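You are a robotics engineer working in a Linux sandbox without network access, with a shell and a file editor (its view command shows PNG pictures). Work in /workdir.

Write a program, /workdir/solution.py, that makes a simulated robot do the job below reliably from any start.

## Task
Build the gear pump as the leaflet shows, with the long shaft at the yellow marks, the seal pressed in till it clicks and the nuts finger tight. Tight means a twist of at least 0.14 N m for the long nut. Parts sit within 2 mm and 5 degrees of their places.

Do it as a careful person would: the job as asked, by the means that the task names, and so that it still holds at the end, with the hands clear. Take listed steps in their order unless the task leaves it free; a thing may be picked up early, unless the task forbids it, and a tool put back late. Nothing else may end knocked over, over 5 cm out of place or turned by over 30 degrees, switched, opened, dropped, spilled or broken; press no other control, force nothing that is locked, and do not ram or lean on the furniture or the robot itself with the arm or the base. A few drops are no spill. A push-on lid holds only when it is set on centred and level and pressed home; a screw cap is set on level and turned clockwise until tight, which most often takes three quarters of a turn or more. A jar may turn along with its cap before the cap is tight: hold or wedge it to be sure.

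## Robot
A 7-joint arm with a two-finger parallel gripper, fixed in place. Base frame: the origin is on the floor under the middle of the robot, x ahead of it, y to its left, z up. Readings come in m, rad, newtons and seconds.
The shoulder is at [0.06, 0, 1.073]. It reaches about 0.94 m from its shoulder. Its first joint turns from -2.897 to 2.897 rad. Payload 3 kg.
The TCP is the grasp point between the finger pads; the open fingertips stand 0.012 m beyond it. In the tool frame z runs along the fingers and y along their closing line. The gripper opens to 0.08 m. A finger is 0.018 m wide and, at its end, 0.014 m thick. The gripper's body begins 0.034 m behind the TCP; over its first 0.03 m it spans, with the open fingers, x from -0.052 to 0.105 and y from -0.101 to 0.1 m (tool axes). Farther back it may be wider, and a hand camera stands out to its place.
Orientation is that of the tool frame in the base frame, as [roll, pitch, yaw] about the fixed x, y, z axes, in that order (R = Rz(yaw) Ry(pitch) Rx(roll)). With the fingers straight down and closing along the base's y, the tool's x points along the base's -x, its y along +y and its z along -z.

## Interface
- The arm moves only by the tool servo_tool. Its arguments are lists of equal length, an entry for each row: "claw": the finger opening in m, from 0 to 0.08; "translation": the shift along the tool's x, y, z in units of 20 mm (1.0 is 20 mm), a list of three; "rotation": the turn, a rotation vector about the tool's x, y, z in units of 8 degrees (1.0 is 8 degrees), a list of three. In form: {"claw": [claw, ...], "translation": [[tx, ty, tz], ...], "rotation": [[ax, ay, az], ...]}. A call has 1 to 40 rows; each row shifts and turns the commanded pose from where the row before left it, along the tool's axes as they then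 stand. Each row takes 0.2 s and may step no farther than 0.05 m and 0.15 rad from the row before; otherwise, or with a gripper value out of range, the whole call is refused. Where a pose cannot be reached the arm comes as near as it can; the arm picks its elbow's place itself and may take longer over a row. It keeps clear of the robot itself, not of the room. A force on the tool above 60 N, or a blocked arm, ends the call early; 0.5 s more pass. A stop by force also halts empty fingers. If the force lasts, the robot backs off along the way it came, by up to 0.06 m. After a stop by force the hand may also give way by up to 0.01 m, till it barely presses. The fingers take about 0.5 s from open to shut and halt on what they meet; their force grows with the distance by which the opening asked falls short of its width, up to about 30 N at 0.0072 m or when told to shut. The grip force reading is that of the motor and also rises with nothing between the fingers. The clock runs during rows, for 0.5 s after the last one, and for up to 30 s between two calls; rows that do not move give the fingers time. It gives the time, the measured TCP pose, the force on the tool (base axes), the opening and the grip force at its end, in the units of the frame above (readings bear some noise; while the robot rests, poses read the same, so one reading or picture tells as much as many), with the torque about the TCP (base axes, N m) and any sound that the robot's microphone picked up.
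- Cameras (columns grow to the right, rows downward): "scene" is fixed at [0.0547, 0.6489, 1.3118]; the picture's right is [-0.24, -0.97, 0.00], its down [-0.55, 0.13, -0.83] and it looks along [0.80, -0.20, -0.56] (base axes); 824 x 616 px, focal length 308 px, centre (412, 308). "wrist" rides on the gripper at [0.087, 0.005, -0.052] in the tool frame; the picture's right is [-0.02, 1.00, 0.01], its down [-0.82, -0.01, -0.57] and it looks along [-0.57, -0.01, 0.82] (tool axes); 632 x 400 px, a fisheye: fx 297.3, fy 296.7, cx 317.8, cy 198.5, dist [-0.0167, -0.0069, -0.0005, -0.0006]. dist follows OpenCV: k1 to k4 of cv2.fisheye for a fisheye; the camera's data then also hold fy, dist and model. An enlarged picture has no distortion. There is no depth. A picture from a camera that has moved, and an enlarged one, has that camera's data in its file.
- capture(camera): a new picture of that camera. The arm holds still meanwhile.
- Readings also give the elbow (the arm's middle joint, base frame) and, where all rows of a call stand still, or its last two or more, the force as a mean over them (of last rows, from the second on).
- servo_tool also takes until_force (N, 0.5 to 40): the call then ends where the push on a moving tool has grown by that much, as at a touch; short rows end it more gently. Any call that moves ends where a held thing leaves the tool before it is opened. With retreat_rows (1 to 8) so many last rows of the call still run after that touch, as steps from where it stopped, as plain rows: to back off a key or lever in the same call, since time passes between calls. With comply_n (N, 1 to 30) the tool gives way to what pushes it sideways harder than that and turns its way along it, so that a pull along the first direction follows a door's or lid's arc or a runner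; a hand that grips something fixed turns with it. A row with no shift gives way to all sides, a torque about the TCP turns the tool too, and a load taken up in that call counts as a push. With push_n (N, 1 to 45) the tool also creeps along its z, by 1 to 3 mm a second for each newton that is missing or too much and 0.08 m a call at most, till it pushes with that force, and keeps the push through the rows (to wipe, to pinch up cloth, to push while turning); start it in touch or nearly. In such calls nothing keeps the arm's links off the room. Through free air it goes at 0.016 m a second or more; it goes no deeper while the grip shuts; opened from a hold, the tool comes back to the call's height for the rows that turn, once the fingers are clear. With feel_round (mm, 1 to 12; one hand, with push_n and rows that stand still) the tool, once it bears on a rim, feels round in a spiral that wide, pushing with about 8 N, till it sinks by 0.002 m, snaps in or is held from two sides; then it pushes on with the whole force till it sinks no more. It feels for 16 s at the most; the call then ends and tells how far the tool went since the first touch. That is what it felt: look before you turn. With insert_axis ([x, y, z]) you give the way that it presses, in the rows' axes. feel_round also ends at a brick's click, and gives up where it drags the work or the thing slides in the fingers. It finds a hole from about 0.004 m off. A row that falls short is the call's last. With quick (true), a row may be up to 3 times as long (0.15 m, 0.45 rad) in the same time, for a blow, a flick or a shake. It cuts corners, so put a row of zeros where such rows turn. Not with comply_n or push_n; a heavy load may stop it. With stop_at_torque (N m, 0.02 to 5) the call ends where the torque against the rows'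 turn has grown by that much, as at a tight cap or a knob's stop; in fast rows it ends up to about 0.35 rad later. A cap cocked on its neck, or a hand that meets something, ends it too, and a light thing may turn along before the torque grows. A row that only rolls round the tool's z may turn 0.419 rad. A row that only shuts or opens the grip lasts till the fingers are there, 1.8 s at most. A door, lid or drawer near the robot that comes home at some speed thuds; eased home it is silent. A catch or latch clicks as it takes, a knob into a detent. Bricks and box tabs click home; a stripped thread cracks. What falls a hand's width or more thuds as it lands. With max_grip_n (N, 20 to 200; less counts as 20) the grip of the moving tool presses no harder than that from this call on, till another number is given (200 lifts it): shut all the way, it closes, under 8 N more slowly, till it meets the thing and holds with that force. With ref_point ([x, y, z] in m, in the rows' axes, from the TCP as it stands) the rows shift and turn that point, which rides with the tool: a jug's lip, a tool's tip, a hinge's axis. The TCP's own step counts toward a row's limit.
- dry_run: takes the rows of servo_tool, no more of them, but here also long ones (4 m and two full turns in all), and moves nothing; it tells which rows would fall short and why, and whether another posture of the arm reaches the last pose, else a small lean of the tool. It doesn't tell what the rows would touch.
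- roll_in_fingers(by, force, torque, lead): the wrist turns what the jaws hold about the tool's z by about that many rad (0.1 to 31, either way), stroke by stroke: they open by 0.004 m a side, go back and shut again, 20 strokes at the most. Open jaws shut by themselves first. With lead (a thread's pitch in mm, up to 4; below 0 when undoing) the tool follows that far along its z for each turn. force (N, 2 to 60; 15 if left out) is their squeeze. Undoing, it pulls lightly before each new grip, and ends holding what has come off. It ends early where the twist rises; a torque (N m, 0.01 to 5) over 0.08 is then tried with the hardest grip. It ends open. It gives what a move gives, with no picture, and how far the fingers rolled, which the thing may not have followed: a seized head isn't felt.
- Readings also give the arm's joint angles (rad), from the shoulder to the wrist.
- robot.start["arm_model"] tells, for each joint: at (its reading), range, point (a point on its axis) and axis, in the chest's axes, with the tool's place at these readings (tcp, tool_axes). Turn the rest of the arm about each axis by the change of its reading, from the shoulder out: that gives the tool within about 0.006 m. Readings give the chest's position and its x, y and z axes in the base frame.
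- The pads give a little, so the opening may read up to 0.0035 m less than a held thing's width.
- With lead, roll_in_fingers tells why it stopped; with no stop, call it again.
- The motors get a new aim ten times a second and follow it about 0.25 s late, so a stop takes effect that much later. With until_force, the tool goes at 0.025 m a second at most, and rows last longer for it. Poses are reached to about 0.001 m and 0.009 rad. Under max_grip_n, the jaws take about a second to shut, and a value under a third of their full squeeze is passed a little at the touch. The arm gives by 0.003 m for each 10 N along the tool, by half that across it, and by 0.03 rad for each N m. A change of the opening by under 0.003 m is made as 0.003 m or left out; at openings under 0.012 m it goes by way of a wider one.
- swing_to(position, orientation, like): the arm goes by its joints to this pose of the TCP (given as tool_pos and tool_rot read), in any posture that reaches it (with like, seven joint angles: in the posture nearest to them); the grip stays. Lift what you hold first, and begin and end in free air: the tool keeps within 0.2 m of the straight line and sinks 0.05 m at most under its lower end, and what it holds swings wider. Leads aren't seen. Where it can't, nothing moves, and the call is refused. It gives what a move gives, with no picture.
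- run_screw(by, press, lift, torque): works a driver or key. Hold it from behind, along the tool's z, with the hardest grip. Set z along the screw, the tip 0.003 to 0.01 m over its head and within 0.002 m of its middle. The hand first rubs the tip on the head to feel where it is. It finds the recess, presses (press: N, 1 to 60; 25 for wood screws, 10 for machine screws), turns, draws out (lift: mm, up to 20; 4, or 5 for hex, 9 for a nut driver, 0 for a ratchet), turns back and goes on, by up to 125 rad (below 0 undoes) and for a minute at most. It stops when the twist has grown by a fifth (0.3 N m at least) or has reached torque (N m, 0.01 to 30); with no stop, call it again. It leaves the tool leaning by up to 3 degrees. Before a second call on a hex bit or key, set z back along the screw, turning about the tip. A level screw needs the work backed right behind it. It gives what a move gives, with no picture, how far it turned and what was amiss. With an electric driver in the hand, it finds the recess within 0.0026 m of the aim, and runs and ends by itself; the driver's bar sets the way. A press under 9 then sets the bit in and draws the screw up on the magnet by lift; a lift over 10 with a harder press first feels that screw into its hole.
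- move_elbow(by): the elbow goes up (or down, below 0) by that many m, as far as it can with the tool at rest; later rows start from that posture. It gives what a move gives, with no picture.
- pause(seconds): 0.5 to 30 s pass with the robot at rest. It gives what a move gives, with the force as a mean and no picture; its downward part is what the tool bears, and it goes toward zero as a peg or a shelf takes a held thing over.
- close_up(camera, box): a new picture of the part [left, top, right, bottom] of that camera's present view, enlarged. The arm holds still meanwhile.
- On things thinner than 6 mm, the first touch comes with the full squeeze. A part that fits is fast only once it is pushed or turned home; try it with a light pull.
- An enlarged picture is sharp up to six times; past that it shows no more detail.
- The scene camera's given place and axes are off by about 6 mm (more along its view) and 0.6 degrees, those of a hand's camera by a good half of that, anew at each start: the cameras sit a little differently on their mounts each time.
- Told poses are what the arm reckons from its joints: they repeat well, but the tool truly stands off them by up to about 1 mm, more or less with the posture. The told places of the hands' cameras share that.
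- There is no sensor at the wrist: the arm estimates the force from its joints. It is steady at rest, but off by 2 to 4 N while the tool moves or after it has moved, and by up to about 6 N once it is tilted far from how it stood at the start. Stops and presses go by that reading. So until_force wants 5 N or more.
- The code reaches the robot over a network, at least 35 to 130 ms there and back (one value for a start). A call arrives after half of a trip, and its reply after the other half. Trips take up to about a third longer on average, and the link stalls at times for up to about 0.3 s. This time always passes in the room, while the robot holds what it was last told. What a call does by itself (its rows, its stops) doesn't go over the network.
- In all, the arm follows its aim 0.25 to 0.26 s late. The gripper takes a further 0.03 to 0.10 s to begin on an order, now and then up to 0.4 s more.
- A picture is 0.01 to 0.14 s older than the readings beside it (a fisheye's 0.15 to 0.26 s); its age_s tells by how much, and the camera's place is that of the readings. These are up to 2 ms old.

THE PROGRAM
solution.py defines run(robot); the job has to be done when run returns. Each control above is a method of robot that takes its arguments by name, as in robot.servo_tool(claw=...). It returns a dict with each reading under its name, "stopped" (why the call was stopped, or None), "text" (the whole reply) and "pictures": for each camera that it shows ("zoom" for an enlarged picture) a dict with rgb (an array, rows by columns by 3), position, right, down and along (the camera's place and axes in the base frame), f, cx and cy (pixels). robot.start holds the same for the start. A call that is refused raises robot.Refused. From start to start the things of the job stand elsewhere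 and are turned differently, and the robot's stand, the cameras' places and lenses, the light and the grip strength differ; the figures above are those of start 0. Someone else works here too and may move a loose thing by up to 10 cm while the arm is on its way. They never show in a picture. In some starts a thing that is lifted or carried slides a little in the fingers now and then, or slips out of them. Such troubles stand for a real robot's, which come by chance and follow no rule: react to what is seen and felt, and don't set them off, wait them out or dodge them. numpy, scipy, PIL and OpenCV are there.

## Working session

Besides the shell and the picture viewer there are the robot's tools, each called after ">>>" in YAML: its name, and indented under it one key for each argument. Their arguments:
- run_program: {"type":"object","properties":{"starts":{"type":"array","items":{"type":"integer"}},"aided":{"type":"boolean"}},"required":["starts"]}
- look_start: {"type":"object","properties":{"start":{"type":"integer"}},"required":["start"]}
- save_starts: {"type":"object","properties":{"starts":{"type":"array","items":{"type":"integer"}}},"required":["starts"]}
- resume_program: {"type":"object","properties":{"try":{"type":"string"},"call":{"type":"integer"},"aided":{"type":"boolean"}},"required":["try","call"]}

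Start 0 reads:
t: 0.0
tool_pos: [0.4316, 0.2217, 1.0385]
tool_rot: [-3.141, 0.0, 3.142]
contact_force: [0.0, 0.0, 0.0]
moment: [0.0, 0.0, 0.0]
grip_width: 0.08
gripper_force: 0.0
joint angles: [0.511, -0.307, 0.026, 2.491, 0.009, 0.956, 0.529]
elbow: [0.0442, -0.0059, 1.399]
chest position: [-0.0001, -0.0, 1.073]
chest axes: [[1.0, 0.0004, 0.0], [-0.0004, 1.0, 0.0], [0.0, 0.0, 1.0]]
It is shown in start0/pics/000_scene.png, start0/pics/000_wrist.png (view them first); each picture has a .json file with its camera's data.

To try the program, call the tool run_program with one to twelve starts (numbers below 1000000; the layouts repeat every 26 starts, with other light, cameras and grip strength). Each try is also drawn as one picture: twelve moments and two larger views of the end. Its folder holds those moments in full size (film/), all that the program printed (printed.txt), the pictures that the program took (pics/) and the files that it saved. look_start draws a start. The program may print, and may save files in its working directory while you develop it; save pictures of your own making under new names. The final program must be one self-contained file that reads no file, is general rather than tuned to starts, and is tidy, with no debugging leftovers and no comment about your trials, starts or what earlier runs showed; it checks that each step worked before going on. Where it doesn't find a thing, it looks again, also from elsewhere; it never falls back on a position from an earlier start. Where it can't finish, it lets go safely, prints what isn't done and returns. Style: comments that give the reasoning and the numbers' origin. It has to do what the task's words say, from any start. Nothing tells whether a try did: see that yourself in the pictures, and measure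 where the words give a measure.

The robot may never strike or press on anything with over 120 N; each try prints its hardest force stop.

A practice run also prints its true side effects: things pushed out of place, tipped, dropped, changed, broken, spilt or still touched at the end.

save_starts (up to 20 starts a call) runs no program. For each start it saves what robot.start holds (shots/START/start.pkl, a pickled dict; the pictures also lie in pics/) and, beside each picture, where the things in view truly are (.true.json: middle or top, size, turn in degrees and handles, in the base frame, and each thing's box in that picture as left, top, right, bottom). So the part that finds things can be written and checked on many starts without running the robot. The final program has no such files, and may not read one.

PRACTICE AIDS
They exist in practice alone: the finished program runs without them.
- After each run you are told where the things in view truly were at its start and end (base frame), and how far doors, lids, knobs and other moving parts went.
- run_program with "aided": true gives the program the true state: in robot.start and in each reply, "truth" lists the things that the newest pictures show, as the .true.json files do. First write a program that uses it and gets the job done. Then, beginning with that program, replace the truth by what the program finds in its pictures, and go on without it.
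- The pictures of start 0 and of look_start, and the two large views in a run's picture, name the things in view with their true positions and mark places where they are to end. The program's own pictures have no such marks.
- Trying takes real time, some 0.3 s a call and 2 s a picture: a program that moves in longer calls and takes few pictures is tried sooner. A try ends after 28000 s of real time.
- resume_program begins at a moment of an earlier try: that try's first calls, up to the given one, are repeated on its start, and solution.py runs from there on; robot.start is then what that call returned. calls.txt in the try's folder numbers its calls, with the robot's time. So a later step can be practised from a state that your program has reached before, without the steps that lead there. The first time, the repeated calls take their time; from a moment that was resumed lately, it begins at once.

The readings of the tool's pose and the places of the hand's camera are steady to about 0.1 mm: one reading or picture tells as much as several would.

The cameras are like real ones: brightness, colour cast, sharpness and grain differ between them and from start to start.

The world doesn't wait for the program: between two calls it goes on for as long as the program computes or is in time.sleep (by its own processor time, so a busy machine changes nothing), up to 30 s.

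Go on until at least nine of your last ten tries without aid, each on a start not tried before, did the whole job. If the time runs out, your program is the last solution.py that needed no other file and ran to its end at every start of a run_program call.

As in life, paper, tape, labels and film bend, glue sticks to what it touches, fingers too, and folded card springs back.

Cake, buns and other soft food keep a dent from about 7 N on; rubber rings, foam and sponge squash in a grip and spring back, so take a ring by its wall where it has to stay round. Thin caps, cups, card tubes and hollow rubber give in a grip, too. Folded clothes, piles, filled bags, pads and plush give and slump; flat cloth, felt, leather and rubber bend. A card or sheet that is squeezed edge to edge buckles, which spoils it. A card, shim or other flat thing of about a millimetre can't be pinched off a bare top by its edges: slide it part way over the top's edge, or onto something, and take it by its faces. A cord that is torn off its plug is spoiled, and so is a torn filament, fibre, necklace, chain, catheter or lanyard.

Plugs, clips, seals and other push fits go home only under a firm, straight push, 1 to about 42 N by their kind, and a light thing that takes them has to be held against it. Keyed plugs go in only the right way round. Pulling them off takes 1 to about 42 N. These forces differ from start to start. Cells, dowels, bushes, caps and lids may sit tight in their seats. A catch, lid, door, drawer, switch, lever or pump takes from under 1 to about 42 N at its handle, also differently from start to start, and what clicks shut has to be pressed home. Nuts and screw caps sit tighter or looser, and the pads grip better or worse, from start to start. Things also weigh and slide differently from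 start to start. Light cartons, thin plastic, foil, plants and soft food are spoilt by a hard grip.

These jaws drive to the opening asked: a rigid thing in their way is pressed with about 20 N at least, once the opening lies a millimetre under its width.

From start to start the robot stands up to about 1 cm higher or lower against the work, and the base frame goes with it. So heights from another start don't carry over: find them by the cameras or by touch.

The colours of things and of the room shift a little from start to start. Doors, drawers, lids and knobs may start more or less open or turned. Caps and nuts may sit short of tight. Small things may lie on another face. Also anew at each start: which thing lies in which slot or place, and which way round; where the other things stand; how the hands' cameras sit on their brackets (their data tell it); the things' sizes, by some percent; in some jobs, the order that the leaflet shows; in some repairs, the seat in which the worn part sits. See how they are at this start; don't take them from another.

```bash
cd /workdir; ls -laR . | head -50; cat start0/pics/*.json; nproc; free -g; python3 -c "import cv2, scipy, numpy; print(cv2.__version__, scipy.__version__, numpy.__version__)"; pip list 2>/dev/null
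```

```text
.:
total 16
drwxr-xr-x  4 agent agent 4096 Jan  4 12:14 .
drwxr-xr-x 22 root  root  4096 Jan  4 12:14 ..
drwxr-xr-x  2 agent agent 4096 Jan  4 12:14 pics
drwxr-xr-x  3 agent agent 4096 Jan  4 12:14 start0

./pics:
total 8
drwxr-xr-x 2 agent agent 4096 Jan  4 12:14 .
drwxr-xr-x 4 agent agent 4096 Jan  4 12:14 ..

./start0:
total 12
drwxr-xr-x 3 agent agent 4096 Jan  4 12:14 .
drwxr-xr-x 4 agent agent 4096 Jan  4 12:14 ..
drwxr-xr-x 2 agent agent 4096 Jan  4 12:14 pics

./start0/pics:
total 1264
drwxr-xr-x 2 agent agent   4096 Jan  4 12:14 .
drwxr-xr-x 3 agent agent   4096 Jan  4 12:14 ..
-rw-r--r-- 1 agent agent    198 Jan  1  1970 000_scene.json
-rw-r--r-- 1 agent agent 863900 Jan  1  1970 000_scene.png
-rw-r--r-- 1 agent agent    277 Jan  1  1970 000_wrist.json
-rw-r--r-- 1 agent agent 412317 Jan  1  1970 000_wrist.png
{"position": [0.0547, 0.6489, 1.3118], "right": [-0.2369, -0.9715, 0.0], "down": [-0.5453, 0.133, -0.8277], "along": [0.8041, -0.1961, -0.5612], "f": 307.7, "cx": 412.0, "cy": 308.0, "age_s": 0.082}{"position": [0.3443, 0.2258, 1.0897], "right": [0.0151, 0.9999, -0.0059], "down": [0.8214, -0.0091, 0.5702], "along": [0.57, -0.0134, -0.8215], "f": 297.3, "cx": 317.8, "cy": 198.5, "fy": 296.7, "dist": [-0.0167, -0.0069, -0.0005, -0.0006], "model": "fisheye", "age_s": 0.248}2
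               total        used        free      shared  buff/cache   available
Mem:               3           0           3           0           0           3
Swap:              0           0           0
4.12.0 1.16.1 2.3.5
```

View /workdir/start0/pics/000_scene.png

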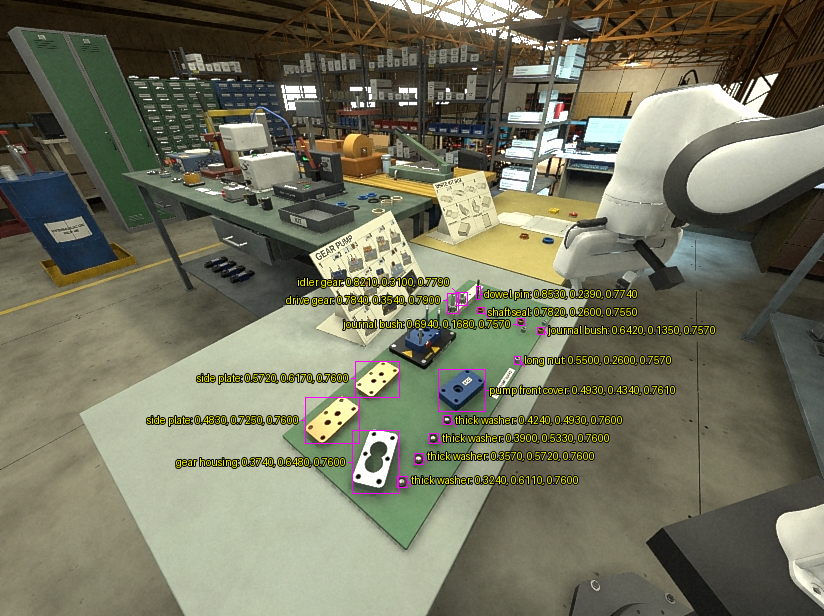

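View /workdir/start0/pics/000_wrist.png

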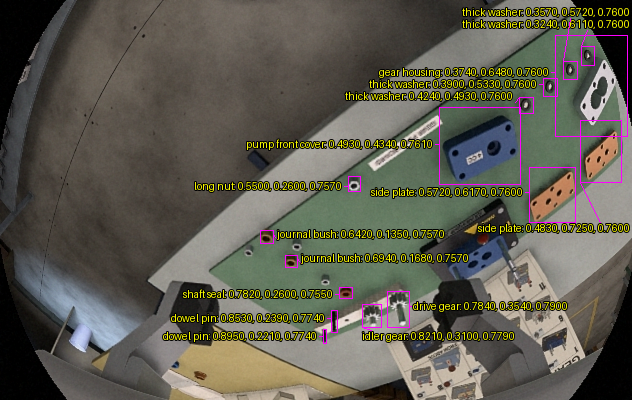

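>>> save_starts:
  starts: [0,1,2,3,4,5,6,7,8,9,10,11,12]

```text
shots/0: start.pkl, pics/000_scene.true.json, pics/000_wrist.true.json
shots/1: start.pkl, pics/000_scene.true.json, pics/000_wrist.true.json
shots/2: start.pkl, pics/000_scene.true.json, pics/000_wrist.true.json
shots/3: start.pkl, pics/000_scene.true.json, pics/000_wrist.true.json
shots/4: start.pkl, pics/000_scene.true.json, pics/000_wrist.true.json
shots/5: start.pkl, pics/000_scene.true.json, pics/000_wrist.true.json
shots/6: start.pkl, pics/000_scene.true.json, pics/000_wrist.true.json
shots/7: start.pkl, pics/000_scene.true.json, pics/000_wrist.true.json
shots/8: start.pkl, pics/000_scene.true.json, pics/000_wrist.true.json
shots/9: start.pkl, pics/000_scene.true.json, pics/000_wrist.true.json
shots/10: start.pkl, pics/000_scene.true.json, pics/000_wrist.true.json
shots/11: start.pkl, pics/000_scene.true.json, pics/000_wrist.true.json
shots/12: start.pkl, pics/000_scene.true.json, pics/000_wrist.true.json
```

```bash
cd /workdir; ls -R shots | head -30; cat shots/0/pics/*.true.json; python3 -c "
import pickle
d=pickle.load(open('shots/0/start.pkl','rb'))
for k,v in d.items():
    if k!='pictures': print(k,v)
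    else:
        for c,p in v.items(): print(c,{a:(b if a!='rgb' else b.shape) for a,b in p.items()})
"
```

```text
shots:
0
1
10
11
12
2
3
4
5
6
7
8
9

shots/0:
pics
start.pkl

shots/0/pics:
000_scene.json
000_scene.png
000_scene.true.json
000_wrist.json
000_wrist.png
000_wrist.true.json

shots/1:
pics
start.pkl
{"time_s": 0.0, "things": [{"name": "drive gear", "centre": [0.784, 0.354, 0.79], "size": [0.032, 0.031, 0.076], "yaw": -50.0, "tilt": 0, "foot_top_z": [0.752, 0.828], "box": [447, 293, 458, 313]}, {"name": "idler gear", "centre": [0.821, 0.31, 0.779], "size": [0.032, 0.031, 0.054], "yaw": -50.0, "tilt": 0, "foot_top_z": [0.752, 0.805], "box": [456, 292, 467, 305]}, {"name": "journal bush", "centre": [0.694, 0.168, 0.757], "size": [0.018, 0.018, 0.014], "yaw": -76.0, "tilt": 0, "foot_top_z": [0.75, 0.763], "box": [517, 318, 524, 325]}, {"name": "dowel pin", "centre": [0.853, 0.239, 0.774], "size": [0.008, 0.008, 0.048], "yaw": 159.0, "tilt": 0, "foot_top_z": [0.75, 0.798], "box": [476, 286, 480, 299]}, {"name": "side plate", "centre": [0.572, 0.617, 0.76], "size": [0.104, 0.058, 0.004], "yaw": -50.0, "tilt": 0, "foot_top_z": [0.758, 0.762], "box": [355, 361, 399, 397]}, {"name": "journal bush", "centre": [0.642, 0.135, 0.757], "size": [0.018, 0.018, 0.014], "yaw": -178.0, "tilt": 0, "foot_top_z": [0.75, 0.763], "box": [537, 327, 544, 334]}, {"name": "dowel pin", "centre": [0.895, 0.221, 0.774], "size": [0.008, 0.008, 0.048], "yaw": 91.0, "tilt": 0, "foot_top_z": [0.75, 0.798]}, {"name": "side plate", "centre": [0.483, 0.725, 0.76], "size": [0.104, 0.058, 0.004], "yaw": -50.0, "tilt": 0, "foot_top_z": [0.758, 0.762], "box": [305, 397, 359, 443]}, {"name": "gear housing", "centre": [0.374, 0.648, 0.76], "size": [0.104, 0.058, 0.02], "yaw": -27.0, "tilt": 0, "foot_top_z":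 [0.75, 0.77], "box": [352, 430, 398, 493]}, {"name": "pump front cover", "centre": [0.493, 0.434, 0.761], "size": [0.104, 0.058, 0.022], "yaw": -61.0, "tilt": 0, "foot_top_z": [0.75, 0.772], "box": [438, 369, 485, 411]}, {"name": "thick washer", "centre": [0.324, 0.611, 0.76], "size": [0.018, 0.018, 0.004], "yaw": 121.0, "tilt": 0, "foot_top_z": [0.758, 0.762], "box": [397, 476, 407, 487]}, {"name": "thick washer", "centre": [0.357, 0.572, 0.76], "size": [0.018, 0.018, 0.004], "yaw": -68.0, "tilt": 0, "foot_top_z": [0.758, 0.762], "box": [414, 453, 423, 464]}, {"name": "thick washer", "centre": [0.39, 0.533, 0.76], "size": [0.018, 0.018, 0.004], "yaw": -56.0, "tilt": 0, "foot_top_z": [0.758, 0.762], "box": [429, 433, 438, 443]}, {"name": "thick washer", "centre": [0.424, 0.493, 0.76], "size": [0.018, 0.018, 0.004], "yaw": 108.0, "tilt": 0, "foot_top_z": [0.758, 0.762], "box": [443, 415, 451, 424]}, {"name": "shaft seal", "centre": [0.782, 0.26, 0.755], "size": [0.022, 0.022, 0.01], "yaw": 153.0, "tilt": 0, "foot_top_z": [0.75, 0.76], "box": [477, 307, 484, 313]}, {"name": "long nut", "centre": [0.55, 0.26, 0.757], "size": [0.015, 0.013, 0.014], "yaw": 144.0, "tilt": 0, "foot_top_z": [0.75, 0.764], "box": [514, 356, 520, 364]}]}{"time_s": 0.0, "things": [{"name": "drive gear", "centre": [0.784, 0.354, 0.79], "size": [0.032, 0.031, 0.076], "yaw": -50.0, "tilt": 0, "foot_top_z": [0.752, 0.828], "box": [387, 291, 409, 327]}, {"name": "idler gear", "centre": [0.821, 0.31, 0.779], "size": [0.032, 0.031, 0.054], "yaw": -50.0, "tilt": 0, "foot_top_z": [0.752, 0.805], "box": [362, 304, 381, 327]}, {"name": "journal bush", "centre": [0.694, 0.168, 0.757], "size": [0.018, 0.018, 0.014], "yaw": -76.0, "tilt": 0, "foot_top_z": [0.75, 0.763], "box": [285, 255, 297, 267]}, {"name": "dowel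 pin", "centre": [0.853, 0.239, 0.774], "size": [0.008, 0.008, 0.048], "yaw": 159.0, "tilt": 0, "foot_top_z": [0.75, 0.798], "box": [331, 310, 337, 332]}, {"name": "side plate", "centre": [0.572, 0.617, 0.76], "size": [0.104, 0.058, 0.004], "yaw": -50.0, "tilt": 0, "foot_top_z": [0.758, 0.762], "box": [529, 167, 575, 222]}, {"name": "journal bush", "centre": [0.642, 0.135, 0.757], "size": [0.018, 0.018, 0.014], "yaw": -178.0, "tilt": 0, "foot_top_z": [0.75, 0.763], "box": [260, 230, 273, 243]}, {"name": "dowel pin", "centre": [0.895, 0.221, 0.774], "size": [0.008, 0.008, 0.048], "yaw": 91.0, "tilt": 0, "foot_top_z": [0.75, 0.798], "box": [323, 329, 326, 343]}, {"name": "side plate", "centre": [0.483, 0.725, 0.76], "size": [0.104, 0.058, 0.004], "yaw": -50.0, "tilt": 0, "foot_top_z": [0.758, 0.762], "box": [580, 120, 621, 182]}, {"name": "gear housing", "centre": [0.374, 0.648, 0.76], "size": [0.104, 0.058, 0.02], "yaw": -27.0, "tilt": 0, "foot_top_z": [0.75, 0.77], "box": [555, 35, 627, 136]}, {"name": "pump front cover", "centre": [0.493, 0.434, 0.761], "size": [0.104, 0.058, 0.022], "yaw": -61.0, "tilt": 0, "foot_top_z": [0.75, 0.772], "box": [439, 107, 520, 184]}, {"name": "thick washer", "centre": [0.324, 0.611, 0.76], "size": [0.018, 0.018, 0.004], "yaw": 121.0, "tilt": 0, "foot_top_z": [0.758, 0.762], "box": [581, 46, 594, 65]}, {"name": "thick washer", "centre": [0.357, 0.572, 0.76], "size": [0.018, 0.018, 0.004], "yaw": -68.0, "tilt": 0, "foot_top_z": [0.758, 0.762], "box": [563, 61, 577, 79]}, {"name": "thick washer", "centre": [0.39, 0.533, 0.76], "size": [0.018, 0.018, 0.004], "yaw": -56.0, "tilt": 0, "foot_top_z": [0.758, 0.762], "box": [543, 78, 557, 96]}, {"name": "thick washer", "centre": [0.424, 0.493, 0.76], "size": [0.018, 0.018, 0.004], "yaw": 108.0, "tilt":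 0, "foot_top_z": [0.758, 0.762], "box": [519, 97, 533, 113]}, {"name": "shaft seal", "centre": [0.782, 0.26, 0.755], "size": [0.022, 0.022, 0.01], "yaw": 153.0, "tilt": 0, "foot_top_z": [0.75, 0.76], "box": [339, 287, 352, 298]}, {"name": "long nut", "centre": [0.55, 0.26, 0.757], "size": [0.015, 0.013, 0.014], "yaw": 144.0, "tilt": 0, "foot_top_z": [0.75, 0.764], "box": [348, 176, 360, 191]}]}stopped None
text t: 0.0
tool_pos: [0.4316, 0.2217, 1.0385]
tool_rot: [-3.141, 0.0, 3.142]
contact_force: [0.0, 0.0, 0.0]
moment: [0.0, 0.0, 0.0]
grip_width: 0.08
gripper_force: 0.0
joint angles: [0.511, -0.307, 0.026, 2.491, 0.009, 0.956, 0.529]
elbow: [0.0442, -0.0059, 1.399]
chest position: [-0.0001, -0.0, 1.073]
chest axes: [[1.0, 0.0004, 0.0], [-0.0004, 1.0, 0.0], [0.0, 0.0, 1.0]]
t 0.0
tool_pos [0.4316, 0.2217, 1.0385]
tool_rot [-3.141, 0.0, 3.142]
contact_force [0.0, 0.0, 0.0]
moment [0.0, 0.0, 0.0]
grip_width 0.08
gripper_force 0.0
joint angles [0.511, -0.307, 0.026, 2.491, 0.009, 0.956, 0.529]
elbow [0.0442, -0.0059, 1.399]
chest position [-0.0001, -0.0, 1.073]
chest axes [[1.0, 0.0004, 0.0], [-0.0004, 1.0, 0.0], [0.0, 0.0, 1.0]]
scene {'position': array([0.0547, 0.6489, 1.3118]), 'right': array([-0.2369, -0.9715,  0.    ]), 'down': array([-0.5453,  0.133 , -0.8277]), 'along': array([ 0.8041, -0.1961, -0.5612]), 'f': 307.7, 'cx': 412.0, 'cy': 308.0, 'age_s': 0.082, 'rgb': (616, 824, 3)}
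wrist {'position': array([0.3443, 0.2258, 1.0897]), 'right': array([ 0.0151,  0.9999, -0.0059]), 'down': array([ 0.8214, -0.0091,  0.5702]), 'along': array([ 0.57  , -0.0134, -0.8215]), 'f': 297.3, 'cx': 317.8, 'cy': 198.5, 'fy': 296.7, 'dist': array([-0.0167, -0.0069, -0.0005, -0.0006]), 'model': 'fisheye', 'age_s': 0.248, 'rgb': (400, 632, 3)}
arm_model {'at': [0.51103, -0.307, 0.02548, 2.49128, 0.0096, 0.95679, 0.52953], 'range': [[-2.86234, 2.86234], [-1.72788, 1.72788], [-2.86234, 2.86234], [0.10472, 3.03687], [-2.86234, 2.86234], [-0.57596, 3.12414], [-3.64774, 2.07694]], 'point': [[0.06, 0.0, 0.0], [0.06, 0.0, 0.0], [-0.0233, -0.0467, 0.3012], [0.0443, -0.0064, 0.3261], [0.3557, 0.177, 0.1725], [0.3557, 0.177, 0.1725], [0.4317, 0.2215, 0.0655]], 'axis': [[0.0, 0.0, 1.0], [-0.4891, 0.8722, 0.0], [-0.2636, -0.1478, 0.9533], [-0.5101, 0.8601, -0.0077], [0.7054, 0.4132, -0.5759], [-0.5054, 0.8629, 0.0001], [0.0001, 0.0002, -1.0]], 'slides': [False, False, False, False, False, False, False], 'tcp': [0.4317, 0.2215, -0.0345], 'tool_axes': [[-1.0, -0.0004, -0.0001], [-0.0004, 1.0, 0.0002], [0.0001, 0.0002, -1.0]]}
```

>>> save_starts:
  starts: [13,14,15,16,17,18,19,20,21,22,23,24,25,26,27,52]

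```text
shots/13: start.pkl, pics/000_scene.true.json, pics/000_wrist.true.json
shots/14: start.pkl, pics/000_scene.true.json, pics/000_wrist.true.json
shots/15: start.pkl, pics/000_scene.true.json, pics/000_wrist.true.json
shots/16: start.pkl, pics/000_scene.true.json, pics/000_wrist.true.json
shots/17: start.pkl, pics/000_scene.true.json, pics/000_wrist.true.json
shots/18: start.pkl, pics/000_scene.true.json, pics/000_wrist.true.json
shots/19: start.pkl, pics/000_scene.true.json, pics/000_wrist.true.json
shots/20: start.pkl, pics/000_scene.true.json, pics/000_wrist.true.json
shots/21: start.pkl, pics/000_scene.true.json, pics/000_wrist.true.json
shots/22: start.pkl, pics/000_scene.true.json, pics/000_wrist.true.json
shots/23: start.pkl, pics/000_scene.true.json, pics/000_wrist.true.json
shots/24: start.pkl, pics/000_scene.true.json, pics/000_wrist.true.json
shots/25: start.pkl, pics/000_scene.true.json, pics/000_wrist.true.json
shots/26: start.pkl, pics/000_scene.true.json, pics/000_wrist.true.json
shots/27: start.pkl, pics/000_scene.true.json, pics/000_wrist.true.json
shots/52: start.pkl, pics/000_scene.true.json, pics/000_wrist.true.json
```

```bash
cd /workdir; mkdir -p tmp; cat > tmp/m.py <<'E'
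import cv2, numpy as np,sys
ims=[]
for s in range(12):
    im=cv2.imread(f'shots/{s}/pics/000_scene.png')
    im=cv2.resize(im,(618,462),interpolation=cv2.INTER_AREA)
    cv2.putText(im,str(s),(5,25),0,1,(0,0,255),2)
    ims.append(im)
cv2.imwrite('tmp/a.png',np.vstack([np.hstack(ims[i:i+3]) for i in range(0,12,3)]))
E
python3 tmp/m.py
python3 - <<'E'
import pickle,json
for s in range(13):
    d=pickle.load(open(f'/workdir/shots/{s}/start.pkl','rb'))
    print(s,d['tool_pos'],d['tool_rot'],d['pictures']['scene']['position'],d['pictures']['scene']['along'],d['pictures']['scene']['f'],d['pictures']['scene']['rgb'].shape,d['pictures']['wrist']['f'],d['pictures']['wrist']['along'])
E
```

```text
0 [0.4316, 0.2217, 1.0385] [-3.141, 0.0, 3.142] [0.0547 0.6489 1.3118] [ 0.8041 -0.1961 -0.5612] 307.7 (616, 824, 3) 297.3 [ 0.57   -0.0134 -0.8215]
1 [0.4895, 0.2341, 0.9873] [-3.141, 0.0, 3.141] [0.2225 0.4992 1.2998] [ 0.4363 -0.1393 -0.889 ] 276.1 (616, 824, 3) 310.6 [ 0.5522 -0.0113 -0.8336]
2 [0.4857, 0.2146, 1.0793] [-3.141, 0.0, 3.141] [ 0.0517 -0.6463  1.4672] [ 0.2842  0.6384 -0.7153] 342.3 (616, 824, 3) 302.7 [ 0.6223 -0.0676 -0.7799]
3 [0.0968, 0.5446, 1.0461] [-3.142, 0.0, -3.141] [0.3987 0.6481 1.4515] [-0.2284 -0.319  -0.9198] 347.5 (616, 824, 3) 280.9 [ 0.539  -0.0665 -0.8397]
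4 [0.1392, 0.4589, 1.0698] [3.142, 0.0, -3.141] [ 0.4022 -0.6446  1.317 ] [ 0.3718  0.922  -0.1078] 319.5 (616, 824, 3) 294.4 [ 0.5394  0.0265 -0.8417]
5 [0.1719, 0.4634, 1.0136] [-3.14, 0.0, -3.141] [ 0.3993 -0.4961  1.4701] [-0.124   0.6582 -0.7425] 358.3 (616, 824, 3) 309.7 [ 0.5593 -0.019  -0.8288]
6 [0.4002, 0.2166, 1.0423] [3.142, 0.0, 3.142] [ 0.2205 -0.6447  1.3168] [ 0.0836  0.9009 -0.4258] 334.9 (616, 824, 3) 295.6 [ 5.067e-01  6.000e-04 -8.621e-01]
7 [0.509, -0.1211, 1.1029] [-3.142, -0.002, 3.141] [0.054  0.4974 1.317 ] [ 0.6812 -0.4344 -0.5893] 386.2 (616, 824, 3) 310.0 [ 0.5975 -0.0112 -0.8017]
8 [0.4509, 0.2592, 1.0079] [-3.138, 0.002, 3.14] [ 0.2235 -0.4957  1.2828] [ 0.5983  0.7328 -0.324 ] 372.6 (616, 824, 3) 293.3 [ 0.6255  0.0466 -0.7789]
9 [0.3729, 0.4176, 1.0464] [3.141, 0.002, -3.14] [ 0.2196 -0.6446  1.4641] [-0.0642  0.9195 -0.3878] 364.3 (616, 824, 3) 297.5 [ 0.5267  0.0451 -0.8488]
10 [0.4566, -0.0324, 1.0435] [3.141, 0.0, 3.141] [0.2219 0.4978 1.3104] [ 0.326  -0.3842 -0.8638] 276.1 (616, 824, 3) 313.5 [ 0.5284  0.0017 -0.849 ]
11 [0.4842, 0.0286, 1.0285] [3.141, -0.002, 3.14] [ 0.0522 -0.4952  1.3143] [ 0.3777  0.8098 -0.449 ] 358.7 (616, 824, 3) 295.4 [ 0.6217 -0.0536 -0.7815]
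12 [0.4985, 0.1924, 1.0097] [3.141, 0.0, 3.14] [ 0.2243 -0.4964  1.2904] [ 0.7403  0.6062 -0.2907] 330.3 (616, 824, 3) 304.5 [ 0.6034  0.0554 -0.7955]
```

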